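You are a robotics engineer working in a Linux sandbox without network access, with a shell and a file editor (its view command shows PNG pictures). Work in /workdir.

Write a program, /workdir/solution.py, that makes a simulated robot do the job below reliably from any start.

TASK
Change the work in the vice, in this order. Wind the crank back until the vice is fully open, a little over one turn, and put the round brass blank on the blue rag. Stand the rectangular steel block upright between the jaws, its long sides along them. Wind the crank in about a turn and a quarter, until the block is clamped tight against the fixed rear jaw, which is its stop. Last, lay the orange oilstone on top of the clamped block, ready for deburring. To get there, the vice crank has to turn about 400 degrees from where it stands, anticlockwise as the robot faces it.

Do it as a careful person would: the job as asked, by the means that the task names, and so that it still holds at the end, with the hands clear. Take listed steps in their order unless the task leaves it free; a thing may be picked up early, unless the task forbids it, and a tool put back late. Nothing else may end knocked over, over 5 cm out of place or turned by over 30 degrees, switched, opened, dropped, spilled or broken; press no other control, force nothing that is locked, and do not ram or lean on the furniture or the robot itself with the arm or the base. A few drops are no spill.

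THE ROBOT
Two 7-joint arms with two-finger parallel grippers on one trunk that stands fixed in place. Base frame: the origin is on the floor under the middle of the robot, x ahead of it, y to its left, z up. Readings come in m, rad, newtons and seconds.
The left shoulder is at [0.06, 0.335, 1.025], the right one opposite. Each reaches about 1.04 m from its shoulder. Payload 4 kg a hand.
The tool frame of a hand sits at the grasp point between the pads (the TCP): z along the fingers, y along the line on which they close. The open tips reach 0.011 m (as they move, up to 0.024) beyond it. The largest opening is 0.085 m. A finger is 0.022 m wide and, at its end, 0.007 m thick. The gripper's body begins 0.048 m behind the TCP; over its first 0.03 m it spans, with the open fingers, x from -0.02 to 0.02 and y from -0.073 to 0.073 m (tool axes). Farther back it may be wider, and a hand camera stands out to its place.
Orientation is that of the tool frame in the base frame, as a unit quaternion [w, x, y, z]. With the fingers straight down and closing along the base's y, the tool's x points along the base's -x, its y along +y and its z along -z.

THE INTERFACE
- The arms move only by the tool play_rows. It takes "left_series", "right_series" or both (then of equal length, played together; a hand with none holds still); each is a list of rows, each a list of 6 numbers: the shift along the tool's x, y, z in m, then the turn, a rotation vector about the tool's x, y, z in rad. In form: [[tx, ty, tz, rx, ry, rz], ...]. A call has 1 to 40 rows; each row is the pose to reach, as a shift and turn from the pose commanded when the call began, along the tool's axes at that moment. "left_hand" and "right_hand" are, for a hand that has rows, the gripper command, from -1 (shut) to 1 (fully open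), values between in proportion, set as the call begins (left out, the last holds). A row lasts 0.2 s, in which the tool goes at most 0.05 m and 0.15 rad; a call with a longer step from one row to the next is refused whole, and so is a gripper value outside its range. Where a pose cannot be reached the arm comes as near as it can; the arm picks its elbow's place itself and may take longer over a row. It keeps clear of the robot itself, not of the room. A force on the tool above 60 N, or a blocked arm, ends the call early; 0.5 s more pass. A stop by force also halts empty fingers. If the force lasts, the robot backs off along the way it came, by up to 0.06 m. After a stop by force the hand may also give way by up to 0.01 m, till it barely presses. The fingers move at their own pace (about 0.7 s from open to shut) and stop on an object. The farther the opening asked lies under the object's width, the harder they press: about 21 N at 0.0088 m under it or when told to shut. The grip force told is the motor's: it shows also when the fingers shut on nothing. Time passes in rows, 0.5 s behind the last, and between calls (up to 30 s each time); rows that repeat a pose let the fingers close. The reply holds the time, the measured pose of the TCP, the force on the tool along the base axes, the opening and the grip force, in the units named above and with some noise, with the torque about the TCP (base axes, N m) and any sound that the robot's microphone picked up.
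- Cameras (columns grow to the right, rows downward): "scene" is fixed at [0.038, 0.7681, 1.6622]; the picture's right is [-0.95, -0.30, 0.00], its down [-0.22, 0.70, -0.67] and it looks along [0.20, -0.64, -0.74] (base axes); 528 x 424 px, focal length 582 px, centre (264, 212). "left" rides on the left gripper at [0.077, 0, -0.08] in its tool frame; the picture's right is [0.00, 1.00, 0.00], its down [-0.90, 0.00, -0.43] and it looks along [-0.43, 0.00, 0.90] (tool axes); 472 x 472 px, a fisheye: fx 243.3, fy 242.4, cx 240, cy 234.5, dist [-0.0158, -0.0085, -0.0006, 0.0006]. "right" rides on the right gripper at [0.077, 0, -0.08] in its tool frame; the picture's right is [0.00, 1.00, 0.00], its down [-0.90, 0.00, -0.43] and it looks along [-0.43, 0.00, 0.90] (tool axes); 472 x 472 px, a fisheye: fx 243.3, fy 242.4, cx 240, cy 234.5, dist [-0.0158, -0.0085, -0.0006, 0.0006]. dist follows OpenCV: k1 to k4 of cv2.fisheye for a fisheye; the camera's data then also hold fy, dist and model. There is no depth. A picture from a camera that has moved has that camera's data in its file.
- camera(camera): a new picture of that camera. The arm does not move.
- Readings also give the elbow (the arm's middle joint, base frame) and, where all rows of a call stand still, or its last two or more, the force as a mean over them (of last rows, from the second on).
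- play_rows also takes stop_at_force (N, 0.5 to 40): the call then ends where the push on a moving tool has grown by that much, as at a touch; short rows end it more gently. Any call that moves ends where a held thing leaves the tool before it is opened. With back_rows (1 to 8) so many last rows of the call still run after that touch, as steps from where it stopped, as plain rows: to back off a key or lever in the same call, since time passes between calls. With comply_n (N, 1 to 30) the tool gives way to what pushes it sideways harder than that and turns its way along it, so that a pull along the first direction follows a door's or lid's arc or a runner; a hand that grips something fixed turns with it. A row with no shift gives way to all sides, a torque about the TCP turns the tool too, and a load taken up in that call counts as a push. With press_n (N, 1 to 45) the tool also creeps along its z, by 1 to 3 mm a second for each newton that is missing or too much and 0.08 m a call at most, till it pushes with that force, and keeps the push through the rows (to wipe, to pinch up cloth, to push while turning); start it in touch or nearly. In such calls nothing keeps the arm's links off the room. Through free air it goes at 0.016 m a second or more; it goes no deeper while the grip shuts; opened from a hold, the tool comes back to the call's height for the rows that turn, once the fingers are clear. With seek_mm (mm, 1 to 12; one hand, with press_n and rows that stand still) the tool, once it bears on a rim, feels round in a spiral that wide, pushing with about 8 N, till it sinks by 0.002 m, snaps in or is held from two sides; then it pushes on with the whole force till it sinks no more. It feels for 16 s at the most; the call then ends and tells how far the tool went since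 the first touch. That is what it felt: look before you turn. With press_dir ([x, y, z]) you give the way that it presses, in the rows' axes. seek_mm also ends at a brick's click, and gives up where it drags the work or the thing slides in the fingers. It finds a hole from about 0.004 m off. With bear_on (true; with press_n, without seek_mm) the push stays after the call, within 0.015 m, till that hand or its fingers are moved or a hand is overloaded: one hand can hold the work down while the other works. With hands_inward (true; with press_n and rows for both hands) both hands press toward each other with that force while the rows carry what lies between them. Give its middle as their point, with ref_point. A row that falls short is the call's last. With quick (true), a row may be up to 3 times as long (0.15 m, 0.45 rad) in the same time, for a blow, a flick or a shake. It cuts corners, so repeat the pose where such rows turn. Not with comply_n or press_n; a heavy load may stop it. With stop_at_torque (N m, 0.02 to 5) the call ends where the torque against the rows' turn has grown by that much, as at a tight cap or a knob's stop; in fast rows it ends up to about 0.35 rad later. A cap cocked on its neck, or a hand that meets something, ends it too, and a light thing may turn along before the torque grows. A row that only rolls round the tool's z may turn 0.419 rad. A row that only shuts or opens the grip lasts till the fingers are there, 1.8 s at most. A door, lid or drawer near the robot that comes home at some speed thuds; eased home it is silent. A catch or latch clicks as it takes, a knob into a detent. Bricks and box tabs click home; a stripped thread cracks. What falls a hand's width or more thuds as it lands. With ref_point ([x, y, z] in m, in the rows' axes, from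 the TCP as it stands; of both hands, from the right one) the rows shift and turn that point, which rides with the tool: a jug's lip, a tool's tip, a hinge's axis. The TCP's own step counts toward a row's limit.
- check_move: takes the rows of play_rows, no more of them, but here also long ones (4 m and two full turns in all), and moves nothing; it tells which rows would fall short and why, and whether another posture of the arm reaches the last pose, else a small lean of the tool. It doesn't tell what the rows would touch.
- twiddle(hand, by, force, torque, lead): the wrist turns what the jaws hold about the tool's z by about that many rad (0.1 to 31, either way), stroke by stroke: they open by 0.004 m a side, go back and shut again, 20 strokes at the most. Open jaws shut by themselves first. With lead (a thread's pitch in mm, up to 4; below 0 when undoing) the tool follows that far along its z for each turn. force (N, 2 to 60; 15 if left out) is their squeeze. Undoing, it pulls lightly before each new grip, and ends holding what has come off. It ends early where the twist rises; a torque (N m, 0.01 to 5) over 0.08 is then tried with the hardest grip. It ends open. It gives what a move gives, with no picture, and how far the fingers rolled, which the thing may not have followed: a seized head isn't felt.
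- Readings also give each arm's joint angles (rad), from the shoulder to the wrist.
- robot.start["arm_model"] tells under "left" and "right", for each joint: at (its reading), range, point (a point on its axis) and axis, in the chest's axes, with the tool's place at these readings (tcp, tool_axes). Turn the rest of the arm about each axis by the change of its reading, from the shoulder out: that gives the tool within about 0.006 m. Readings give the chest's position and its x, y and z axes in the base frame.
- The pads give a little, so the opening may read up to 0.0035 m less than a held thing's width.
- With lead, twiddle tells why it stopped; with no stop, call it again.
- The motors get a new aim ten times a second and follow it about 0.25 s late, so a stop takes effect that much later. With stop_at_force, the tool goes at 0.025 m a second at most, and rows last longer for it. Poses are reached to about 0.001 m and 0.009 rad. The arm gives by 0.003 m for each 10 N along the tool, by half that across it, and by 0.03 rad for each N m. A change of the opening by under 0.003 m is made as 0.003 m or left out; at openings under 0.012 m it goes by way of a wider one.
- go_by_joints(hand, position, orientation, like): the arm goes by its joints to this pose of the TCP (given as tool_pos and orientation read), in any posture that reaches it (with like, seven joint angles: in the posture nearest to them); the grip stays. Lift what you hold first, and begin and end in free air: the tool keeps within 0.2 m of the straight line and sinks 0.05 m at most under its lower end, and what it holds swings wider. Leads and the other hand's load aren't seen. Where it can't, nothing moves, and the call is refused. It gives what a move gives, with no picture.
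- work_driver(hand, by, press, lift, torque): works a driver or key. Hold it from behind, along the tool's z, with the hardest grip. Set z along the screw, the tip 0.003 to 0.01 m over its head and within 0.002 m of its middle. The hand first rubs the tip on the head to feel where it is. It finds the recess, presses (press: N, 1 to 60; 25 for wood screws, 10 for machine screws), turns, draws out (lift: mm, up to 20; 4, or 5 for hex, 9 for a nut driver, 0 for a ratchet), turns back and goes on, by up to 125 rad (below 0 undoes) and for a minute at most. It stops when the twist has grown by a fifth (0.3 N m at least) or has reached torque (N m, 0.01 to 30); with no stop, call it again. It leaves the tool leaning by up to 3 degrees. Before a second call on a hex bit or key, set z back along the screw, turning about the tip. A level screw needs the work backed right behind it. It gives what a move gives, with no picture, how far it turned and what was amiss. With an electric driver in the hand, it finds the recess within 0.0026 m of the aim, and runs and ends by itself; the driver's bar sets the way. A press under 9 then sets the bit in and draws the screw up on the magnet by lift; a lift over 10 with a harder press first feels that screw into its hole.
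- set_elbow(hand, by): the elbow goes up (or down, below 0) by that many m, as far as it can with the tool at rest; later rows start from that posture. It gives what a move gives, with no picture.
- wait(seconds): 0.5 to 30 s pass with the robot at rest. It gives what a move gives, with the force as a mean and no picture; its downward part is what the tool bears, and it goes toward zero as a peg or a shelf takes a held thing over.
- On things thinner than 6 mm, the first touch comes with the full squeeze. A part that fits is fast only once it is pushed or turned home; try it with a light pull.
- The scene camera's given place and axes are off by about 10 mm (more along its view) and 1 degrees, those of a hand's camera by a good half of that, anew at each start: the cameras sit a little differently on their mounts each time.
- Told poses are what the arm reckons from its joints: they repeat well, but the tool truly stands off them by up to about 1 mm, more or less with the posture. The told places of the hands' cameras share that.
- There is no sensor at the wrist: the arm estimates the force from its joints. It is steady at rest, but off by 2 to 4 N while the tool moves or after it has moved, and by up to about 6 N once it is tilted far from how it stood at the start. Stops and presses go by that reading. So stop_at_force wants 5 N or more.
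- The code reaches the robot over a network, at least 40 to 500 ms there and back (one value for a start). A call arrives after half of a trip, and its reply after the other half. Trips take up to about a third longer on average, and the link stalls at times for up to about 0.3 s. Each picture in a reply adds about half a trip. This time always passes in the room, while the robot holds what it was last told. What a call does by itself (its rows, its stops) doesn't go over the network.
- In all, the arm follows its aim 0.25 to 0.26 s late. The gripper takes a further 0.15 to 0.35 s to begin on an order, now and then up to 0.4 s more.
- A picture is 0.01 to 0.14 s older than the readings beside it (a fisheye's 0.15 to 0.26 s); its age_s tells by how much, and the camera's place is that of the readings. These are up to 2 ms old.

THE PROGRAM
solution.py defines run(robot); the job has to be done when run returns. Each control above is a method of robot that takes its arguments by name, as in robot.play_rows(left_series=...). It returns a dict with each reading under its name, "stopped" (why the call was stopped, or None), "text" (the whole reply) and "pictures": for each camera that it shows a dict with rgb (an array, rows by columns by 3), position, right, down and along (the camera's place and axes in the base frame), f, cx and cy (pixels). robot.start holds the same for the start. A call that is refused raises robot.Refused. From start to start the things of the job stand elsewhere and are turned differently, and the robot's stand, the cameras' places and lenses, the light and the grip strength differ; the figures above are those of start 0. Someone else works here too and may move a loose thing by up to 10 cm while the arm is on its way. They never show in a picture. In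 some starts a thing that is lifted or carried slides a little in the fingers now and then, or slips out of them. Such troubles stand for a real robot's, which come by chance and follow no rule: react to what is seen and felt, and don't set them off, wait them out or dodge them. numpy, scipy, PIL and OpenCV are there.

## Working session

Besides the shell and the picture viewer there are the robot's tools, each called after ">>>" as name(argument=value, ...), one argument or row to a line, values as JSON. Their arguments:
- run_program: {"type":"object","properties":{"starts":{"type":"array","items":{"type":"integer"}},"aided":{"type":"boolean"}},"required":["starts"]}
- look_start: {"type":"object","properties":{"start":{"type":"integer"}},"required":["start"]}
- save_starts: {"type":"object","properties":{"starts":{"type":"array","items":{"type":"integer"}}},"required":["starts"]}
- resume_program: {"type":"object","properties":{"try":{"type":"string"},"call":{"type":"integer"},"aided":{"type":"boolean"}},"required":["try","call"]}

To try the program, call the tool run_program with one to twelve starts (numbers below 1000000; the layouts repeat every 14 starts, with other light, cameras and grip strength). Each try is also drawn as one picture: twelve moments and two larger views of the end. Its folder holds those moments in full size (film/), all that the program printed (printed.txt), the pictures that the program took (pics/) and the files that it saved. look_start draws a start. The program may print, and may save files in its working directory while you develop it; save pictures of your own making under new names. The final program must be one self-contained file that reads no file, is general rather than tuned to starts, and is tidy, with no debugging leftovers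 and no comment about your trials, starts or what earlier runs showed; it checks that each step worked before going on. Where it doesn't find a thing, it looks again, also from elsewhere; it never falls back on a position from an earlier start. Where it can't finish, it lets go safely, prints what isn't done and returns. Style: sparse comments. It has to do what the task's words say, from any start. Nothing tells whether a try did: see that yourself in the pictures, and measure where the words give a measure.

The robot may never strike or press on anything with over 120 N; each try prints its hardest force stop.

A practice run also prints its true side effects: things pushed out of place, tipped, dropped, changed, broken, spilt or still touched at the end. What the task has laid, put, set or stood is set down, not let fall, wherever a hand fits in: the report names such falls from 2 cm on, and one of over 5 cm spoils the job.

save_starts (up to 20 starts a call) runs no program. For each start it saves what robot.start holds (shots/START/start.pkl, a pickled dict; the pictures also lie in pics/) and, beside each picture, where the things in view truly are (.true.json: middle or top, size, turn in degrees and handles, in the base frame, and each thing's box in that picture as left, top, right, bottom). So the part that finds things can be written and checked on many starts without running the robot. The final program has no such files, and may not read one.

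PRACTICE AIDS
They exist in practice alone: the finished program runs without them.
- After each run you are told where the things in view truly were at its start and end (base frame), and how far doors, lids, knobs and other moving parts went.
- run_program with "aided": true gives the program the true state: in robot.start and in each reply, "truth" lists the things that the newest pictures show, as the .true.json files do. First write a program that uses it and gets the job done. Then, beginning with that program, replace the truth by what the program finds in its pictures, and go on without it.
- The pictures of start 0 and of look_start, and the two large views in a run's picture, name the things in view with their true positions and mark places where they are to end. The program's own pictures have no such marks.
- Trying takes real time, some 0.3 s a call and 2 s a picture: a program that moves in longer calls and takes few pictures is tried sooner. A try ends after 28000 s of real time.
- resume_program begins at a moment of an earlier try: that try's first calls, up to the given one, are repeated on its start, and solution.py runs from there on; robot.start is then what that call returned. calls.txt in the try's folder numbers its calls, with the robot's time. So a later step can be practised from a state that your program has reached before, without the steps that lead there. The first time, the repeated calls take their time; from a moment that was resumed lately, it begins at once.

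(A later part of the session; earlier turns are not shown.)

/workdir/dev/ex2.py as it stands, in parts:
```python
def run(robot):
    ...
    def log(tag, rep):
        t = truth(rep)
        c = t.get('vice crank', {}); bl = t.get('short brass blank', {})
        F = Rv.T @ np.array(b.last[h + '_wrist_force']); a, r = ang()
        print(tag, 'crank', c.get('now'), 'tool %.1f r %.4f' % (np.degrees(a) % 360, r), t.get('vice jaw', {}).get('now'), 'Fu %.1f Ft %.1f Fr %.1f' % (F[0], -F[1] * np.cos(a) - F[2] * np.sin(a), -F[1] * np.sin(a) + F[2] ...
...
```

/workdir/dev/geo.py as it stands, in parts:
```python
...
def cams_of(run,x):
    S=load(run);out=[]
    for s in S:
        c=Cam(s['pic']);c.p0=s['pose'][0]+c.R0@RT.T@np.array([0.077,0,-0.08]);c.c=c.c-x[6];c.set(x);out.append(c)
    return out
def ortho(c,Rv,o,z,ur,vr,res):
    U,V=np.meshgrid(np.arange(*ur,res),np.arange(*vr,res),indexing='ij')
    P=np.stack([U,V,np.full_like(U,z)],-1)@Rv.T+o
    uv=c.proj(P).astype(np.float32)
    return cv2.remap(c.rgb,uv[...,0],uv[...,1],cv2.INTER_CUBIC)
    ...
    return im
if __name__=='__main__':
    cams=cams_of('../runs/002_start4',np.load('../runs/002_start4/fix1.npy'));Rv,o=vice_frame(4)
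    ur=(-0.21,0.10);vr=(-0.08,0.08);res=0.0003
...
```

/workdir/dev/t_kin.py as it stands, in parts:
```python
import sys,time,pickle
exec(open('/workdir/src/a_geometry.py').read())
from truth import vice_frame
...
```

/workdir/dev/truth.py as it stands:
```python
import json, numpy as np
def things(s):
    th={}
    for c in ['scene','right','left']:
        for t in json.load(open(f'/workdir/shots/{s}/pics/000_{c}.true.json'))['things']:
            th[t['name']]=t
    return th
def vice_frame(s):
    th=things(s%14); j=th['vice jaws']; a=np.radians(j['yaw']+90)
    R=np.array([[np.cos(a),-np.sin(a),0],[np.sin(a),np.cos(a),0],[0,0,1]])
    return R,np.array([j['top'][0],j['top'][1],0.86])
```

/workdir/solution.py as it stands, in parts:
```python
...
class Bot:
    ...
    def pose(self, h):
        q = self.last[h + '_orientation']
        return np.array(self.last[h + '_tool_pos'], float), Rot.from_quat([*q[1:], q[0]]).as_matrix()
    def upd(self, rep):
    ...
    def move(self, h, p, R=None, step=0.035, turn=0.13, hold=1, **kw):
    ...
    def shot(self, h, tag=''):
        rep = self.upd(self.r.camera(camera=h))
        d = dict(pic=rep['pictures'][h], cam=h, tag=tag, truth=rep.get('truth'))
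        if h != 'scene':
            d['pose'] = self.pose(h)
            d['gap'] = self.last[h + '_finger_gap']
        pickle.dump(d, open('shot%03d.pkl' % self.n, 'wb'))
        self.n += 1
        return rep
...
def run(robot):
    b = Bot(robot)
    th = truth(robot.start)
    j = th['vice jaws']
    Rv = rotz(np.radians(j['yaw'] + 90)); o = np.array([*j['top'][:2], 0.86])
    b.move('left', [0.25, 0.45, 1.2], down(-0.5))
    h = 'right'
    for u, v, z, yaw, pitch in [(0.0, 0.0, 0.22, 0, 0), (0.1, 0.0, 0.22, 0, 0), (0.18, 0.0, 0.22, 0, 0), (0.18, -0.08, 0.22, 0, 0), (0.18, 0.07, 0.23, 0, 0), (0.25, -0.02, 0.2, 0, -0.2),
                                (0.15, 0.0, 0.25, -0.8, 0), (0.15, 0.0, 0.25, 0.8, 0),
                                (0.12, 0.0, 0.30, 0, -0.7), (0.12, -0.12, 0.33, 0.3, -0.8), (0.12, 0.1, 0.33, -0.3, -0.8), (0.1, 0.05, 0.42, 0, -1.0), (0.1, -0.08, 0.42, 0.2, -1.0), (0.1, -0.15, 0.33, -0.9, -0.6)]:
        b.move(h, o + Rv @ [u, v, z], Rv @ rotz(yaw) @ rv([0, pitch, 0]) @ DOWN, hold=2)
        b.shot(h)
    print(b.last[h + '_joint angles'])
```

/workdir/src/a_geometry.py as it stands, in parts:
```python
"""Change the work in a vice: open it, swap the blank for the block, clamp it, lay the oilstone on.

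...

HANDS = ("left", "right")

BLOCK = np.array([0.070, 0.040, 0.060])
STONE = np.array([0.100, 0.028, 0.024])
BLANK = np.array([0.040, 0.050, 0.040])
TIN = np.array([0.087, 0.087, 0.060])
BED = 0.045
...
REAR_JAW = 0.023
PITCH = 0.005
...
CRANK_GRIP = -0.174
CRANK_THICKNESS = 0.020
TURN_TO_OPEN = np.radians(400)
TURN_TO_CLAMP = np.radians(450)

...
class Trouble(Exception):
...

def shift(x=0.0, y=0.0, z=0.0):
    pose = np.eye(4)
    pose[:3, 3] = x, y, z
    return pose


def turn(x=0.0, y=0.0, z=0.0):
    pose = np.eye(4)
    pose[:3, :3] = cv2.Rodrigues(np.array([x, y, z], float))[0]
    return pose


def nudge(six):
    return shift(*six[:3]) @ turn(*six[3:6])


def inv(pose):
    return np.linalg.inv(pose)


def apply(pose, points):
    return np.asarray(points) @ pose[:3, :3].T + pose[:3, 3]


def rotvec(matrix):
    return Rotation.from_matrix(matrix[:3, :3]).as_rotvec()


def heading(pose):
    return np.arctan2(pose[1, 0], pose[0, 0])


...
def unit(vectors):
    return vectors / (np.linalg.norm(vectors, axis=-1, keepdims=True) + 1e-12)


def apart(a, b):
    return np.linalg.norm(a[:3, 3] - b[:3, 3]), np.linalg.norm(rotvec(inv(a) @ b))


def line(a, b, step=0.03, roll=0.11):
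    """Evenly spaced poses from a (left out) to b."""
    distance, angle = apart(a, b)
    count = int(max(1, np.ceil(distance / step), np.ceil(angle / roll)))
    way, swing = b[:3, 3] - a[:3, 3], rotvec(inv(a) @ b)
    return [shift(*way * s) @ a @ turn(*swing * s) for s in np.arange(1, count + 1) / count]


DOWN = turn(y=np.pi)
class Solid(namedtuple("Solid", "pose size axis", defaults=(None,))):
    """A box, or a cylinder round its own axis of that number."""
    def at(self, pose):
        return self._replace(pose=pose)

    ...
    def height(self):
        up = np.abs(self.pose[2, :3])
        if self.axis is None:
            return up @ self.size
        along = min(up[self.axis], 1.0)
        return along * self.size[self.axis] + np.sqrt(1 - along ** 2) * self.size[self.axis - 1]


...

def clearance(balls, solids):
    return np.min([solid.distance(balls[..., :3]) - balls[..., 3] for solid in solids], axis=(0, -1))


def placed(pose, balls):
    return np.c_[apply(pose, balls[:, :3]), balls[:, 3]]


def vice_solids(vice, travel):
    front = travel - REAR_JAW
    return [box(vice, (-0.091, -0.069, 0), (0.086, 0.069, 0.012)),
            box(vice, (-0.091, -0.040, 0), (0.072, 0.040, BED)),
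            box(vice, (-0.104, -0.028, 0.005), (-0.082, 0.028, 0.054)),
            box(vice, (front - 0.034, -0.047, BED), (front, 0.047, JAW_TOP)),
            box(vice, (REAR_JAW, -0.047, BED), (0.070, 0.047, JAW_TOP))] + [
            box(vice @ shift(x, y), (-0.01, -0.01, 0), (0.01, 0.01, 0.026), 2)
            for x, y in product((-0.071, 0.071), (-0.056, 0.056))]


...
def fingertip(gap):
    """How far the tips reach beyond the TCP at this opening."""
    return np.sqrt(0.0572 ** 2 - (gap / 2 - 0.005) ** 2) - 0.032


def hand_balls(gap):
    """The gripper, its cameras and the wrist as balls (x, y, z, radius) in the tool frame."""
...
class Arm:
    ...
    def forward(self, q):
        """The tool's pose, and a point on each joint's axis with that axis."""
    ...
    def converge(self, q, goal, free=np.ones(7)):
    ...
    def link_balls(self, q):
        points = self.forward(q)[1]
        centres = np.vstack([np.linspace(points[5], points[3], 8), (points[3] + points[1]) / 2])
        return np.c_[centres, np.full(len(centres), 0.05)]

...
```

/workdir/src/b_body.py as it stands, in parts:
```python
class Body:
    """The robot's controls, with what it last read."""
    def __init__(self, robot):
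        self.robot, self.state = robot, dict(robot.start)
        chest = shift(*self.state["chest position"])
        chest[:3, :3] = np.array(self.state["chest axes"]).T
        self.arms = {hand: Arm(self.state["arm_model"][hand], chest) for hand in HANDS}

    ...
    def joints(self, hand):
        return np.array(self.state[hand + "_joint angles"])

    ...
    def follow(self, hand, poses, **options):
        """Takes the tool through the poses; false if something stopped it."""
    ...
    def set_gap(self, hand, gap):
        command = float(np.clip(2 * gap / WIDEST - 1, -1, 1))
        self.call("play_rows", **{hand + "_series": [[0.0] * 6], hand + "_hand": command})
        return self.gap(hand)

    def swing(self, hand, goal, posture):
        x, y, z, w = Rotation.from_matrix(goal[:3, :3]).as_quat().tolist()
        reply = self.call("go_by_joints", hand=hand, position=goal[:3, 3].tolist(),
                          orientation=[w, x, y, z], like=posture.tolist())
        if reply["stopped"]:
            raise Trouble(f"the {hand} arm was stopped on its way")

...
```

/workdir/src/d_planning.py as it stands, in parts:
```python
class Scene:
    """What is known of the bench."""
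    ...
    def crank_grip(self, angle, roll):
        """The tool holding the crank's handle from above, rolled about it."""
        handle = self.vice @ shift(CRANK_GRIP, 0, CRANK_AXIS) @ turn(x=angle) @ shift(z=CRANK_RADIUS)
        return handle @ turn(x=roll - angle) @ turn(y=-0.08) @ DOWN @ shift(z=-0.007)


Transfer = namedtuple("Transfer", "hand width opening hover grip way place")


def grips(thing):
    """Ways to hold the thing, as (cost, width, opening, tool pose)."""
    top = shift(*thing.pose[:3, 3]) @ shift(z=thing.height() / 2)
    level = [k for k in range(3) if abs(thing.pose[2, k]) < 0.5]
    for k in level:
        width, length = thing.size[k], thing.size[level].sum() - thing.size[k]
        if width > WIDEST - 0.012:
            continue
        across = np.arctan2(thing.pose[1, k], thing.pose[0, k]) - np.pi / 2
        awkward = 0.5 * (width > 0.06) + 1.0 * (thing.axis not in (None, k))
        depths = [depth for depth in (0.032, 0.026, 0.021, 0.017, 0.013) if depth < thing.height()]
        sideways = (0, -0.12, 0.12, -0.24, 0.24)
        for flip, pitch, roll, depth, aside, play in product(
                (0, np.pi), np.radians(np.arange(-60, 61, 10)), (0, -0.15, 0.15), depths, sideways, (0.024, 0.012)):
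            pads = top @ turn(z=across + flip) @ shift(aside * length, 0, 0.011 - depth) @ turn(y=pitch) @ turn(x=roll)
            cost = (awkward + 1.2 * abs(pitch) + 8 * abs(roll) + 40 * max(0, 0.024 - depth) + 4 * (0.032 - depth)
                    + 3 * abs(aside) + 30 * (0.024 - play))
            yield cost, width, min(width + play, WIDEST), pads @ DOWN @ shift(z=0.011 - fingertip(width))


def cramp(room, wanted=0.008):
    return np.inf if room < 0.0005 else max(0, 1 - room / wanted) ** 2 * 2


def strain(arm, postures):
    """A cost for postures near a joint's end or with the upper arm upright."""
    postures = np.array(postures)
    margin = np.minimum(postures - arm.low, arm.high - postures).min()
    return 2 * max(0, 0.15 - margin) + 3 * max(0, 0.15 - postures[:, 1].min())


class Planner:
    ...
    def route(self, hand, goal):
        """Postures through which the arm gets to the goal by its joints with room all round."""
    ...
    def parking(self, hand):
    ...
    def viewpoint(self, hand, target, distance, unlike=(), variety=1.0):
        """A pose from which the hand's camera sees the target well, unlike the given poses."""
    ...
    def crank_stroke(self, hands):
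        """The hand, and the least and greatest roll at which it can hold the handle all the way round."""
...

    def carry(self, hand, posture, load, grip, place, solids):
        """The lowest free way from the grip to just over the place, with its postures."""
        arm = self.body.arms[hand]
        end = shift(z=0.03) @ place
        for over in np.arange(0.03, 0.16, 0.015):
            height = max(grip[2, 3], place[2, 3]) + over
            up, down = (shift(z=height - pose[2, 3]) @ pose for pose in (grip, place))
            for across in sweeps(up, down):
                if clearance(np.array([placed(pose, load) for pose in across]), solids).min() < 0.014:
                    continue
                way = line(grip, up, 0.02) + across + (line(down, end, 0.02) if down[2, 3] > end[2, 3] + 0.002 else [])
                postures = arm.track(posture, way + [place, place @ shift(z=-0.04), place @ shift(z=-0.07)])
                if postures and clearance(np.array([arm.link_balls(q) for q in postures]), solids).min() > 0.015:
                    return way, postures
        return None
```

```bash
cd /workdir && python3 - <<'E'
import re
p='src/a_geometry.py'; s=open(p).read()
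s=s.replace('''HANDS = ("left", "right")
''','''HANDS = ("left", "right")
WIDEST = 0.085
CAMERA_PLACE = np.array([0.077, 0.0, -0.08])
TRUNK = (((-0.200, -0.445, 0.700), (0.170, 0.445, 0.760)), ((-0.060, -0.035, 0.760), (0.005, 0.035, 1.800)))
''')
s=s.replace('''CRANK_THICKNESS = 0.020
''','''CRANK_THICKNESS = 0.020
CRANK_OPENING = 0.036
''')
s=s.replace('''def shift(x=0.0''','''def other(hand):
    return HANDS[hand == "left"]


def shift(x=0.0''')
s=s.replace('''def clearance(balls''','''def rod(a, b, radius):
    along, length = unit(b - a), np.linalg.norm(b - a)
    side = unit(np.cross(along, (0.6, 0.8, 0.01)))
    pose = shift(*(a + b) / 2)
    pose[:3, :3] = np.c_[side, np.cross(along, side), along]
    return Solid(pose, np.array([2 * radius, 2 * radius, length]), 2)


def clearance(balls''')
s=s.replace('''def vice_solids(vice, travel):
    front = travel - REAR_JAW
''','''def front_jaw(crank):
    return crank / (2 * np.pi) * PITCH - REAR_JAW


def vice_solids(vice, crank):
    front = front_jaw(crank)
''')
open(p,'w').write(s)

p='src/d_planning.py'; s=open(p).read()
a=s.index('def grips(thing)'); b=s.index('def cramp(')
s=s[:a]+'''def grips(thing):
    """Ways to hold the thing, as (cost, width, opening, tool pose), the best first."""
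    top = shift(*thing.pose[:3, 3]) @ shift(z=thing.height() / 2)
    level = [k for k in range(3) if abs(thing.pose[2, k]) < 0.55]
    choices = []
    for k, flip, pitch, roll, depth, aside, play in product(
            level, (0, np.pi), np.radians(np.arange(-60, 61, 10)), (0, -0.15, 0.15),
            (0.032, 0.026, 0.021, 0.017, 0.013), (0, -0.12, 0.12, -0.24, 0.24), (0.024, 0.012)):
        if thing.size[k] < WIDEST - 0.012 and depth < thing.height():
            cost = (0.6 * (thing.size[k] > 0.06) + 1.0 * (thing.axis not in (None, k)) + 1.2 * abs(pitch)
                    + 8 * abs(roll) + 50 * max(0, 0.024 - depth) - 4 * depth + 3 * abs(aside) - 30 * play)
            choices.append((cost, k, flip, pitch, roll, depth, aside, play))
    for cost, k, flip, pitch, roll, depth, aside, play in sorted(choices):
        width, length = thing.size[k], thing.size[level].sum() - thing.size[k]
        across = turn(z=np.arctan2(thing.pose[1, k], thing.pose[0, k]) - np.pi / 2 + flip)
        pads = top @ across @ shift(aside * length, 0, 0.011 - depth) @ turn(y=pitch) @ turn(x=roll) @ DOWN
        yield cost, width, min(width + play, WIDEST), pads @ shift(z=0.011 - fingertip(width))


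'''+s[b:]
a=s.index('    def carry(')
s=s[:a]+'''    def carry(self, load, grip, place, solids):
        """A way from the grip to just over the place that keeps low over whatever lies between."""
        flat, rises = [grip] + line(grip, place, 0.02), np.arange(0.025, 0.17, 0.01)
        balls = np.array([placed(pose, load) for pose in flat])
        near = [solid for solid in solids if solid.distance(balls[..., :3]).min() < 0.22]
        free = np.array([clearance(balls + (0, 0, rise, 0), near) > 0.016 for rise in rises])
        if not free.any(0).all():
            return None
        needed = np.array([pose[2, 3] for pose in flat]) + rises[free.argmax(0)]
        steps = np.abs(np.subtract.outer(np.arange(len(flat)), np.arange(len(flat))))
        heights = np.max(needed - 0.015 * np.maximum(steps - 1, 0), axis=1)
        raised = [shift(z=height - pose[2, 3]) @ pose for pose, height in zip(flat, heights)]
        if clearance(np.array([placed(pose, load) for pose in raised]), near).min() < 0.012:
            return None
        return line(grip, raised[0], 0.015) + raised[1:]

    def transfer(self, hands, name, goals):
        """The best way to bring the thing to one of the goals, which come as (cost, pose)."""
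        thing = self.scene.things[name]
        solids = {hand: self.solids(hand, [name]) for hand in hands}
        least, best = np.inf, None
        for base, width, opening, grip in grips(thing):
            if base + 0.4 > least:
                break
            fingers = np.vstack([hand_balls(width), hand_balls(opening)])
            approach = [grip @ shift(z=-back) for back in (HOVER, 0.06, 0.03, 0.015, 0)]
            for rank, hand in enumerate(hands):
                arm = self.body.arms[hand]
                over = arm.posture(approach[0])
                postures = over is not None and arm.track(over, approach)
                if not postures:
                    continue
                room = clearance(np.array([placed(pose, fingers) for pose in approach]), solids[hand])
                cost = (base + 0.3 * rank + cramp(room.min(), 0.007) + 0.03 * np.abs(over - self.body.joints(hand)).sum()
                        + cramp(min(room[0], clearance(arm.link_balls(over), solids[hand])) - 0.01, 0.02))
                for extra, goal in goals if cost + 0.2 < least else ():
                    held = thing.at(inv(grip) @ thing.pose)
                    place = goal @ inv(held.pose)
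                    total, way = self.delivery(arm, postures, held, width, grip, place, solids[hand],
                                               least - cost - extra)
                    if cost + extra + total < least:
                        least = cost + extra + total
                        best = Transfer(hand, width, opening, approach[0], grip, way, place)
        return best

    def delivery(self, arm, postures, held, width, grip, place, solids, budget):
        """What it costs to carry the held thing on from the grip to the place, and the way."""
        if place[2, 2] > -0.45:
            return np.inf, None
        there = arm.posture(place)
        if there is None:
            return np.inf, None
        retreat = [place @ shift(z=-back) for back in (0, 0.02, 0.045, RETREAT)]
        fingers = np.vstack([hand_balls(width), hand_balls(width + RELEASE)])
        cost = 0.05 * np.abs(there - postures[-1]).sum() + strain(arm, postures + [there])
        if cost < budget:
            cost += cramp(clearance(np.array([placed(pose, fingers) for pose in retreat]), solids).min(), 0.005)
        way = cost < budget and self.carry(np.vstack([hand_balls(width), placed(held.pose, held.balls())]),
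                                           grip, place, solids)
        track = way and arm.track(postures[-1], way + retreat)
        if not track:
            return np.inf, None
        room = clearance(np.array([arm.link_balls(posture) for posture in track]), solids).min()
        return cost + cramp(room - 0.01, 0.02) + strain(arm, track), way
'''
s=s.replace('''Transfer = namedtuple''','''HOVER, RETREAT, RELEASE = 0.09, 0.07, 0.014

Transfer = namedtuple''')
open(p,'w').write(s)
E
cat > src/e_job.py <<'E'


class Job:
    def __init__(self, robot):
        self.body, self.scene = Body(robot), Scene()
        self.planner, self.eyes = Planner(self.body, self.scene), Eyes(self.scene)
        self.hands = list(HANDS)
        self.parked = set()

    # Moving about

    def travel(self, hand, goal):
        arm = self.body.arms[hand]
        stops = self.planner.route(hand, goal)
        legs = [posture for a, b in zip(stops, stops[1:])
                for posture in np.linspace(a, b, 2 + int(np.abs(b - a)[:6].max() / 0.8))[1:]]
        for posture in legs[:-1]:
            self.body.swing(hand, arm.forward(posture)[0], posture)
        self.body.swing(hand, goal, legs[-1])
        self.parked.discard(hand)

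    def park(self, hand):
        if hand not in self.parked:
            self.travel(hand, self.planner.parking(hand))
            self.parked.add(hand)

    def use(self, hand):
        """Makes this the working hand, with the other one out of its way."""
        self.park(other(hand))
        self.hands.sort(key=lambda each: each != hand)

    def back_off(self, hand, distance=RETREAT):
        self.body.move(hand, self.body.pose(hand) @ shift(z=-distance), 0.015)

    def reach(self, hand, goal, force=8):
        return self.body.move(hand, goal, 0.005, stop_at_force=force)

    # Looking

    def picture(self, hand):
        self.body.call("wait", seconds=0.5)
        return self.body.picture(hand)

    def look_at(self, target, distance=0.22, unlike=()):
        for hand in list(self.hands):
            if self.planner.viewpoint(hand, target, distance) is not None:
                self.use(hand)
                self.travel(hand, self.planner.viewpoint(hand, target, distance, [view.tool for view in unlike]))
                self.body.set_gap(hand, WIDEST)
                return [self.body.picture(hand)]
        return []

    def survey(self):
        self.scene.vice = self.eyes.spot_vice([View(picture, camera, self.body)
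                                               for camera, picture in self.body.state["pictures"].items()])
        views = []
        middle = apply(self.scene.vice, (-0.04, 0, 0.04))
        for hand in sorted(HANDS, key=lambda each: -np.linalg.norm(self.body.arms[each].shoulder - middle)):
            self.use(hand)
            own = []
            for distance in (0.24, 0.2, 0.22, 0.2, 0.22):
                pose = self.planner.viewpoint(hand, middle, distance, [view.tool for view in own], 2.0)
                if pose is not None:
                    self.travel(hand, pose)
                    own.append(self.picture(hand))
            if len(own) < 3:
                self.hands.remove(hand)
            views += own
        self.eyes.measure_vice(views)
        for x, y in ((0.16, 0.03), (0.33, 0.0), (0.04, 0.22)):
            views += self.look_at(apply(self.scene.vice, (x, y, 0)), 0.28)
        self.eyes.take_stock(views)

    def locate(self, name):
        views = self.look_at(self.scene.things[name].pose[:3, 3])
        if not self.eyes.find(name, views):
            raise Trouble(f"the {name} is not to be seen")

    # The crank

    def take_crank(self, hand, roll):
        grip = self.scene.crank_grip(self.scene.crank, roll)
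        self.travel(hand, grip @ shift(z=-0.07))
        self.body.set_gap(hand, CRANK_OPENING)
        return self.reach(hand, grip)

    def stroke(self, hand, roll, by, force):
        """Turns the crank with the hand rolling along; true if nothing stopped it."""
        start, angle = self.body.pose(hand), self.scene.crank
        count = int(np.ceil(abs(by) / 0.06))
        arc = [self.scene.crank_grip(angle + by * part, roll + by * part) for part in np.arange(1, count + 1) / count]
        free = self.body.follow(hand, arc, stop_at_force=force)
        rolled = rotvec(self.body.pose(hand) @ inv(start)) @ self.scene.vice[:3, 0]
        self.scene.crank += rolled
        return free

    def wind(self, goal, force):
        """Winds toward the goal, stroke by stroke, till the crank will go no farther."""
        hand, low, high = self.planner.crank_stroke(self.hands)
        self.use(hand)
        sense = np.sign(goal - self.scene.crank)
        roll = low if sense > 0 else high
        if not self.take_crank(hand, roll):
            raise Trouble("the crank is in the way")
        while sense * (self.scene.crank - goal) < 0.9:
            if abs(self.body.set_gap(hand, 0) - CRANK_THICKNESS) > 0.005:
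                raise Trouble("the handle is not in the fingers")
            free = self.stroke(hand, roll, sense * (high - low), force)
            self.body.set_gap(hand, CRANK_OPENING)
            if not free:
                break
            self.body.move(hand, self.scene.crank_grip(self.scene.crank, roll))
        self.back_off(hand)

    # Loose things

    def places(self, name):
        """Where the thing may be set down, as (cost, pose)."""
        vice, things = self.scene.vice, self.scene.things
        if name == "blank":
            middle = np.r_[self.scene.rag.mean(0), vice[2, 3] + 0.003 + things[name].height() / 2]
            posture = things[name].pose.copy()
            posture[:3, 3] = 0
            return [(0, shift(*middle) @ turn(z=yaw) @ posture) for yaw in np.radians(np.arange(0, 360, 30))]
        if name == "block":
            middle = vice @ shift(z=BED + BLOCK[2] / 2) @ turn(z=np.pi / 2)
            return [(0, middle @ turn(z=yaw) @ turn(x=roll)) for yaw, roll in product((0, np.pi), repeat=2)]
        middle = shift(z=(BLOCK[2] + STONE[2]) / 2) @ things["block"].pose
        return [(0, middle @ turn(z=yaw) @ turn(x=roll)) for yaw, roll in product((0, np.pi), repeat=2)]

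    def in_place(self, name):
        pose = self.scene.things[name].pose
        return any(np.linalg.norm(pose[:3, 3] - place[:3, 3]) < (0.06 if name == "blank" else 0.012)
                   for _, place in self.places(name))

    def hover(self, name):
        """Brings a hand over the thing, where it has just been seen to be."""
        for _ in range(5):
            plan = self.planner.transfer(self.hands, name, self.places(name))
            if plan is None:
                raise Trouble(f"the {name} is out of reach")
            distance, angle = apart(self.body.pose(plan.hand), plan.hover)
            if _ and distance < 0.012 and angle < 0.12:
                return plan
            self.use(plan.hand)
            self.travel(plan.hand, plan.hover)
            self.body.set_gap(plan.hand, WIDEST)
            if not self.eyes.find(name, [self.body.picture(plan.hand)]):
                self.locate(name)
        raise Trouble(f"the {name} does not keep still")

    def holds(self, plan):
        return abs(self.body.gap(plan.hand) - plan.width) < 0.005

    def pick_and_place(self, name):
        plan = self.hover(name)
        hand = plan.hand
        self.body.move(hand, plan.hover)
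        self.body.set_gap(hand, plan.opening)
        if self.reach(hand, plan.grip) and self.eyes.confirm(name, self.picture(hand)):
            self.body.set_gap(hand, 0)
            if self.holds(plan) and self.body.follow(hand, plan.way) and self.holds(plan):
                self.eyes.confirm(name, self.picture(hand))
                self.reach(hand, shift(z=0.008) @ plan.place, TOUCH[name]) and self.body.move(
                    hand, shift(z=-0.006) @ plan.place, 0.0015, stop_at_force=TOUCH[name])
            held = inv(plan.grip) @ self.scene.things[name].pose
            self.scene.things[name] = self.scene.things[name].at(self.body.pose(hand) @ held)
            self.body.set_gap(hand, plan.width + RELEASE)
        self.back_off(hand)

    def bring(self, name):
        for _ in range(6):
            self.pick_and_place(name)
            self.locate(name)
            if self.in_place(name):
                return
        raise Trouble(f"the {name} would not stay in its place")

    def run(self):
        self.survey()
        self.wind(0, 15)
        self.scene.crank = 0
        self.bring("blank")
        self.bring("block")
        self.wind(TURN_TO_CLAMP, 30)
        self.locate("block")
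        self.bring("stone")
        for hand in HANDS:
            self.park(hand)


TOUCH = {"blank": 7, "block": 12, "stone": 6}


def run(robot):
    Job(robot).run()
E
cat > src/c_vision.py <<'E'


class View:
    def __init__(self, picture, camera, body):
        self.picture, self.camera = picture, camera
        self.tool = body.pose(camera) if camera in HANDS else None
        self.gap = body.gap(camera) if camera in HANDS else None
E
cat > dev/aided.py <<'E'


# ---------------------------------------------------------------- dev: perception from the truth
TRUE = {}
NAMES = {"blank": "short brass blank", "block": "milled steel block", "stone": "oilstone", "tin": "scrap tin"}


def true_solid(name):
    t = TRUE[NAMES[name]]
    pose = shift(*t["centre"]) @ turn(z=np.radians(t["yaw"]))
    if name == "blank":
        return Solid(pose, BLANK, 1)
    if name == "tin":
        return Solid(pose, TIN, 2)
    if t["tilt"] > 10:
        print("TILTED", t)
    return Solid(pose, BLOCK if name == "block" else STONE)


class Eyes:
    def __init__(self, scene):
        self.scene = scene

    def spot_vice(self, views):
        j = TRUE["vice jaws"]
        return shift(j["top"][0], j["top"][1], 0.86) @ turn(z=np.radians(j["yaw"] + 90))

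    def measure_vice(self, views):
        pass

    def take_stock(self, views):
        for name in NAMES:
            self.find(name, views)
        self.scene.rag = np.array(TRUE["blue rag"]["corners"])[:, :2]

    def find(self, name, views):
        if NAMES[name] not in TRUE:
            return False
        self.scene.things[name] = true_solid(name)
        return True

    def confirm(self, name, view):
        return True
E
cat > dev/log.py <<'E'


# ---------------------------------------------------------------- dev: logging
import pickle
import time
import traceback
TRUE = globals().get("TRUE", {})
LOG = open("log.txt", "w")
SHOTS = [0]


def note(*words):
    print(*words, file=LOG, flush=True)


def absorb(reply):
    for t in reply.get("truth") or []:
        old = TRUE.get(t["name"])
        if old and "centre" in t and "moves" not in t and np.linalg.norm(np.subtract(old["centre"], t["centre"])) > 0.003:
            note("   truth:", t["name"], old["centre"], old.get("yaw"), "->", t["centre"], t.get("yaw"), t.get("tilt"))
        TRUE[t["name"]] = t


_call, _init, _view = Body.call, Body.__init__, View.__init__


def call(self, control, **arguments):
    self.count += 1
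    reply = _call(self, control, **arguments)
    absorb(reply)
    hand = arguments.get("hand") or next((h for h in HANDS if h + "_series" in arguments), None)
    brief = {k: (len(v) if k.endswith("series") else v) for k, v in arguments.items() if k not in ("like", "position", "orientation", "hand")}
    extra = [l for l in reply["text"].split("\n") if not l.startswith(("left_", "right_", "chest", "clock", "truth"))] if control != "camera" else ""
    note(self.count, self.state["clock"], control, brief, *(("p", self.state[hand + "_tool_pos"], "F", self.state[hand + "_wrist_force"], "gap", self.gap(hand)) if hand else ()),
         "crank %s" % TRUE.get("vice crank", {}).get("now") if TRUE else "", reply["stopped"] or "", str(extra)[:200] if extra else "")
    return reply


def init(self, robot):
    self.count = 0
    absorb(robot.start)
    _init(self, robot)


def view(self, picture, camera, body):
    _view(self, picture, camera, body)
    stack = [f.name for f in traceback.extract_stack() if f.name not in ("view", "picture", "wrapped", "<listcomp>", "<module>", "run")]
    pickle.dump(dict(pic=picture, cam=camera, tool=self.tool, gap=self.gap, truth=dict(TRUE), tag=stack[-4:], call=body.count), open("shot%03d.pkl" % SHOTS[0], "wb"))
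    note("   shot", SHOTS[0], camera, stack[-3:])
    SHOTS[0] += 1


Body.call, Body.__init__, View.__init__ = call, init, view


def trace(cls, names):
    for name in names:
        def wrapped(self, *a, _f=getattr(cls, name), _n=name, **k):
            t = time.process_time()
            label = [x if isinstance(x, (str, int)) else round(x, 2) for x in a if isinstance(x, (str, int, float))]
            if cls is Job:
                note(">", _n, *label)
            try:
                out = _f(self, *a, **k)
            except Trouble as e:
                note("!", _n, e)
                raise
            t = time.process_time() - t
            if _n == "transfer" and out:
                note("   plan", out.hand, out.width, "open", round(out.opening, 3), "tilt", np.round(np.degrees(np.arccos([-out.grip[2, 2] * .99999, -out.place[2, 2] * .99999]))),
                     "dz", round(out.grip[2, 3] - self.scene.things[a[1]].pose[2, 3], 4), "way", len(out.way), "%.1fs" % t)
            elif _n == "crank_stroke":
                note("   crank", out[0], np.degrees(out[1:]).round(), "%.1fs" % t)
            elif _n == "stroke":
                note("   angle %.1f" % np.degrees(self.scene.crank))
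            elif cls is not Job and t > 1.5:
                note("   slow", _n, "%.1fs" % t)
            return out
        setattr(cls, name, wrapped)


trace(Job, [n for n in ("survey", "locate", "wind", "stroke", "hover", "pick_and_place", "bring", "park") if hasattr(Job, n)])
trace(Planner, ["transfer", "crank_stroke", "route", "viewpoint"])
E
cat > dev/build.py <<'E'
import sys, glob
parts = sorted(glob.glob('/workdir/src/*.py')) + ['/workdir/dev/%s.py' % a for a in sys.argv[1:] if not a.endswith('.py')]
out = next((a for a in sys.argv[1:] if a.endswith('.py')), '/workdir/solution.py')
open(out, 'w').write(''.join(open(p).read() for p in parts))
E
cat > dev/mock.py <<'E'
"""kinematic stand-in for the robot, for trying the planner"""
import sys, os, pickle, copy, time, traceback, numpy as np
sys.path.insert(0, '/workdir/dev')
from truth import things
from scipy.spatial.transform import Rotation as Rot
class Mock:
    class Refused(Exception): pass
    def __init__(s, G, n, moved=None):
        s.G = G; s.start = pickle.load(open(f'/workdir/shots/{n}/start.pkl', 'rb')); s.th = things(n)
        s.th.setdefault('scrap tin', None)
        j = s.th['vice jaws']; s.vice = G.shift(j['top'][0], j['top'][1], 0.86) @ G.turn(z=np.radians(j['yaw'] + 90))
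        if s.th['scrap tin'] is None: s.th['scrap tin'] = dict(name='scrap tin', centre=list(G.apply(s.vice, (0.278, -0.05, 0.03))), yaw=0, tilt=0)
        if moved: moved(s)
        s.start['truth'] = copy.deepcopy(list(s.th.values())); s.st = {k: v for k, v in s.start.items() if k not in ('truth', 'pictures')}
        ch = G.shift(*s.st['chest position']); s.arms = {h: G.Arm(s.st['arm_model'][h], ch) for h in G.HANDS}
        s.q = {h: np.array(s.st[h + '_joint angles']) for h in G.HANDS}; s.held = None; s.crank = np.radians(399.6); s.oncrank = False
        s.worst = {}
    def rep(s, stopped=None):
        for h in s.q:
            P = s.arms[h].forward(s.q[h])[0]; x, y, z, w = Rot.from_matrix(P[:3, :3]).as_quat()
            s.st.update({h + '_tool_pos': P[:3, 3].round(4).tolist(), h + '_orientation': [w, x, y, z], h + '_joint angles': s.q[h].tolist()})
            if s.held and s.held[0] == h:
                T = P @ s.held[2]; s.th[s.held[1]].update(centre=T[:3, 3].round(4).tolist(), yaw=round(np.degrees(s.G.heading(T)), 1))
        return {**s.st, 'stopped': stopped, 'text': '', 'truth': copy.deepcopy(list(s.th.values()))}
    def wait(s, seconds): return s.rep()
    def camera(s, camera): return {**s.rep(), 'pictures': {camera: None}}
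    def go_by_joints(s, hand, position, orientation, like):
        w, x, y, z = orientation; P = s.G.shift(*position); P[:3, :3] = Rot.from_quat([x, y, z, w]).as_matrix()
        s.q[hand] = s.arms[hand].converge(np.array(like), P); return s.rep()
    def play_rows(s, **a):
        G = s.G; h = 'left' if 'left_series' in a else 'right'; arm = s.arms[h]; P0 = arm.forward(s.q[h])[0]
        if h + '_hand' in a:
            gap = 0.0425 * (1 + a[h + '_hand']); s.held = None; s.oncrank = False
            if gap < 0.005:
                for n, w in (('short brass blank', 0.05), ('milled steel block', 0.04), ('oilstone', 0.028)):
                    T = G.shift(*s.th[n]['centre']) @ G.turn(z=np.radians(s.th[n]['yaw']))
                    if np.linalg.norm(T[:3, 3] - P0[:3, 3]) < 0.045:
                        gap = 0.07 if 'block' in n and abs(T[:3, 0] @ P0[:3, 1]) > 0.7 else w; s.held = h, n, G.inv(P0) @ T
                if not s.held: gap = 0.0195; s.oncrank = True
            s.st[h + '_finger_gap'] = gap
        last = P0; assert 1 <= len(a[h + '_series']) <= 40
        for r in a[h + '_series']:
            P = P0 @ G.nudge(r); d, an = G.apart(last, P); assert d < 0.05 and an < 0.15, (d, an)
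            if s.oncrank:
                s.crank += G.rotvec(P @ G.inv(last)) @ s.vice[:3, 0]
                if s.crank < 0 or s.crank > np.radians(440): s.crank = np.clip(s.crank, 0, np.radians(440)); return s.rep('force')
            q = arm.converge(s.q[h], P); last = P
            if q is None or np.any(q < arm.low - 0.04) or np.any(q > arm.high + 0.04): print('   LIMIT', h, None if q is None else q.round(2)); return s.rep()
            s.q[h] = q
        return s.rep()
def load():
    import types
    os.makedirs('/tmp/mock%d' % os.getpid(), exist_ok=True); os.chdir('/tmp/mock%d' % os.getpid())
    os.system('python3 /workdir/dev/build.py aided log sol.py')
    G = types.ModuleType('sol'); exec(compile(open('sol.py').read(), os.getcwd() + '/sol.py', 'exec'), G.__dict__); return G
if __name__ == '__main__':
    for n in map(int, sys.argv[1:]):
        G = load(); t = time.time()
        try: G.run(Mock(G, n))
        except Exception: traceback.print_exc(limit=-3)
        print('==', n, '%.0fs' % (time.time() - t), os.getcwd()); sys.stdout.flush()
        os.system("grep -E 'plan|crank (left|right)|slow|^!' log.txt | uniq -w 48; grep -c shot log.txt; grep -c go_by log.txt")
E
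python3 dev/mock.py 0 3 2>&1 | tail -40
```

```text
Traceback (most recent call last):
  File "/tmp/mock1617/sol.py", line 834, in call
    reply = _call(self, control, **arguments)
  File "/tmp/mock1617/sol.py", line 293, in call
    reply = getattr(self.robot, control)(**arguments)
  File "/workdir/dev/mock.py", line 43, in play_rows
    P = P0 @ G.nudge(r); d, an = G.apart(last, P); assert d < 0.05 and an < 0.15, (d, an)
                                                          ^^^^^^^^^^^^^^^^^^^^^^
AssertionError: (np.float64(0.004776128923011128), np.float64(0.1636189076551612))
   LIMIT right [ 1.27  0.58 -0.07  2.06 -1.37  0.    3.17]
== 0 3s /tmp/mock1617
   crank right [10. 35.] 0.4s
16
28
== 3 39s /tmp/mock1617
   crank right [-25.  20.] 0.5s
   plan right 0.05 open 0.074 tilt [0. 0.] dz 0.0096 way 17 0.4s
   plan right 0.04 open 0.064 tilt [0. 0.] dz 0.0322 way 26 0.4s
   crank right [-25.  20.] 0.5s
   plan right 0.028 open 0.052 tilt [22. 22.] dz 0.0225 way 25 16.0s
29
38
```

```bash
cd /workdir && cat > dev/t_crank.py <<'E'
import sys; sys.path.insert(0,'/workdir/dev')
from mock import *
np.set_printoptions(linewidth=200,precision=2,suppress=True)
G=load()
for n in [0,1,2,4,5,7,8,11,13]:
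    m=Mock(G,n); J=G.Job(m); J.scene.vice=m.vice
    for hand in G.HANDS:
        J.use(hand); J.parked.clear()
        arm=J.body.arms[hand]; solids=J.planner.solids(hand,['crank'])
        out=[]
        for roll in np.radians(np.arange(-40,41,10)):
            Q=[arm.posture(J.scene.crank_grip(a,roll)) for a in np.radians(np.arange(0,360,30))]
            if any(q is None for q in Q): out.append('   --   '.center(22)); continue
            Q=np.array(Q); room=min(G.clearance(arm.balls(q,0.036),solids) for q in Q)
            out.append('%5.2f %4.2f %4.1f %4.1f %2d'%(Q[:,1].min(),Q[:,5].min(),Q[:,6].min(),Q[:,6].max(),room*1000))
        print(n,hand[0],'|'.join(out))
E
python3 dev/t_crank.py
```

```text
0 l           --          |          --          |          --          |          --          |          --          |          --          | 0.03 0.69  1.7  1.9 14| 0.18 0.85  1.6  1.8 13| 0.33 1.01  1.6  1.7 13
0 r           --          |          --          | 0.70 1.32  1.7  1.7 -26| 0.57 1.06  1.7  1.7 -17| 0.46 0.79  1.7  1.7  1| 0.36 0.51  1.7  1.8 15| 0.28 0.21  1.7  1.9 14| 0.23 -0.15 -2.1  3.0 13|          --          
1 l  0.45 0.89 -2.4 -2.1 13| 0.38 0.75 -2.6 -2.2 13| 0.33 0.63 -2.9 -2.5 14|          --          |          --          | 0.33 0.64  2.6  2.9 15| 0.37 0.75  2.3  2.6 14| 0.44 0.89  2.2  2.4 13| 0.53 1.04  2.1  2.3 13
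1 r           --          | 0.64 1.37  1.4  1.5 13| 0.51 1.15  1.4  1.5 14| 0.39 0.91  1.4  1.4 15| 0.27 0.67  1.3  1.4 15| 0.17 0.41  1.1  1.3 15| 0.09 0.19  0.3  1.1 14|          --          |          --          
2 l  0.36 0.84 -2.3 -1.9 13| 0.28 0.69 -2.5 -2.1 13| 0.22 0.56 -2.8 -2.4 14|          --          |          --          | 0.22 0.57  2.5  2.8 15| 0.28 0.69  2.2  2.6 14| 0.35 0.84  2.1  2.4 13| 0.45 0.99  2.0  2.2 13
2 r           --          | 0.66 1.39  1.4  1.4 13| 0.53 1.17  1.3  1.4 14| 0.41 0.94  1.3  1.3 15| 0.30 0.70  1.2  1.3 15| 0.20 0.45  0.9  1.2 15| 0.13 0.26  0.2  1.0 14|          --          |          --          
4 l  0.30 0.33 -3.0 -1.9 13|          --          | 0.34 0.32  2.2  2.6 14| 0.41 0.55  2.0  2.2 15| 0.49 0.80  2.0  2.1 15| 0.60 1.05  1.9  2.0 15| 0.72 1.30  1.9  2.0 14|          --          |          --          
4 r  0.51 1.17  1.9  2.0 13| 0.39 0.99  1.9  2.1 14| 0.28 0.81  2.0  2.2 14| 0.18 0.62  2.1  2.3 15| 0.09 0.44  2.3  2.6 15|          --          |          --          |          --          |          --          
5 l  0.48 0.95 -2.4 -2.1 13| 0.40 0.81 -2.5 -2.2 13| 0.34 0.68 -2.7 -2.4 14|          --          |          --          | 0.31 0.60  2.7  3.0 15| 0.35 0.69  2.4  2.7 14| 0.41 0.82  2.2  2.5 13| 0.49 0.97  2.1  2.4 13
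5 r           --          | 0.74 1.48  1.5  1.5 13| 0.61 1.25  1.4  1.5 14| 0.49 1.00  1.4  1.4 15| 0.37 0.75  1.3  1.4 15| 0.27 0.48  1.2  1.3 15| 0.19 0.23  0.6  1.2 14| 0.14 0.19 -0.9  0.9 13|          --          
7 l           --          |          --          |          --          |          --          |          --          |          --          |          --          |          --          | 0.19 0.83  1.6  1.9 13
7 r           --          |          --          |          --          |          --          | 0.69 1.02  1.8  1.8  3| 0.58 0.72  1.8  1.8  6| 0.49 0.41  1.8  1.9 11| 0.44 0.13  1.9  2.6 13| 0.42 0.12 -2.8  2.9 13
8 l           --          |          --          |          --          |          --          |          --          |          --          | 0.08 0.70  1.8  2.0 14| 0.22 0.87  1.7  1.9 13| 0.36 1.03  1.7  1.8 13
8 r           --          |          --          | 0.73 1.34  1.8  1.8 14| 0.60 1.08  1.8  1.8 15| 0.48 0.81  1.8  1.8 15| 0.38 0.53  1.8  1.9 15| 0.31 0.24  1.9  2.2 14|          --          |          --          
11 l           --          |          --          | 0.30 0.22  1.7  1.9 14| 0.38 0.53  1.7  1.8 15| 0.48 0.81  1.7  1.7 -6| 0.59 1.09  1.7  1.7 -23| 0.72 1.35  1.7  1.7 -30|          --          |          --          Traceback (most recent call last):
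  File "/workdir/dev/t_crank.py", line 8, in <module>
    J.use(hand); J.parked.clear()
    ~~~~~^^^^^^
  File "/tmp/mock1647/sol.py", line 595, in use
    self.park(other(hand))
    ~~~~~~~~~^^^^^^^^^^^^^
  File "/tmp/mock1647/sol.py", line 869, in wrapped
    out = _f(self, *a, **k)
  File "/tmp/mock1647/sol.py", line 590, in park
    self.travel(hand, self.planner.parking(hand))
    ~~~~~~~~~~~^^^^^^^^^^^^^^^^^^^^^^^^^^^^^^^^^^
  File "/tmp/mock1647/sol.py", line 580, in travel
    stops = self.planner.route(hand, goal)
  File "/tmp/mock1647/sol.py", line 869, in wrapped
    out = _f(self, *a, **k)
  File "/tmp/mock1647/sol.py", line 446, in route
    raise Trouble(f"the {hand} arm has no free way")
sol.Trouble: the left arm has no free way
```

```bash
cd /workdir/dev && python3 - <<'E'
from geo import *
cams=cams_of('../runs/002_start4',np.load('../runs/002_start4/fix1.npy'));Rv,o=vice_frame(4)
ims=[]
for k in (0,4,8):
    im=ortho(cams[k],Rv,o,-0.86,(-2.5,1.0),(-2.0,1.5),0.006)
    for u in np.arange(-2.5,1,0.5):
        cv2.putText(im,'%.1f'%u,(0,int((u+2.5)/0.006)+4),0,0.4,(255,255,0))
    for v in np.arange(-2,1.5,0.5):
        cv2.putText(im,'%.1f'%v,(int((v+2)/0.006)-8,10),0,0.4,(255,255,0))
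    for n in range(14):
        R2,o2=vice_frame(n)
        for p in ((0.06,0.335,0),(0.06,-0.335,0)):
            q=R2.T@(np.array(p)-o2); cv2.circle(im,(int((q[1]+2)/0.006),int((q[0]+2.5)/0.006)),3,(0,255,0),-1)
    ims.append(im)
cv2.imwrite('s.png',np.hstack(ims)[...,::-1])
E
```

```text
(no output)
```

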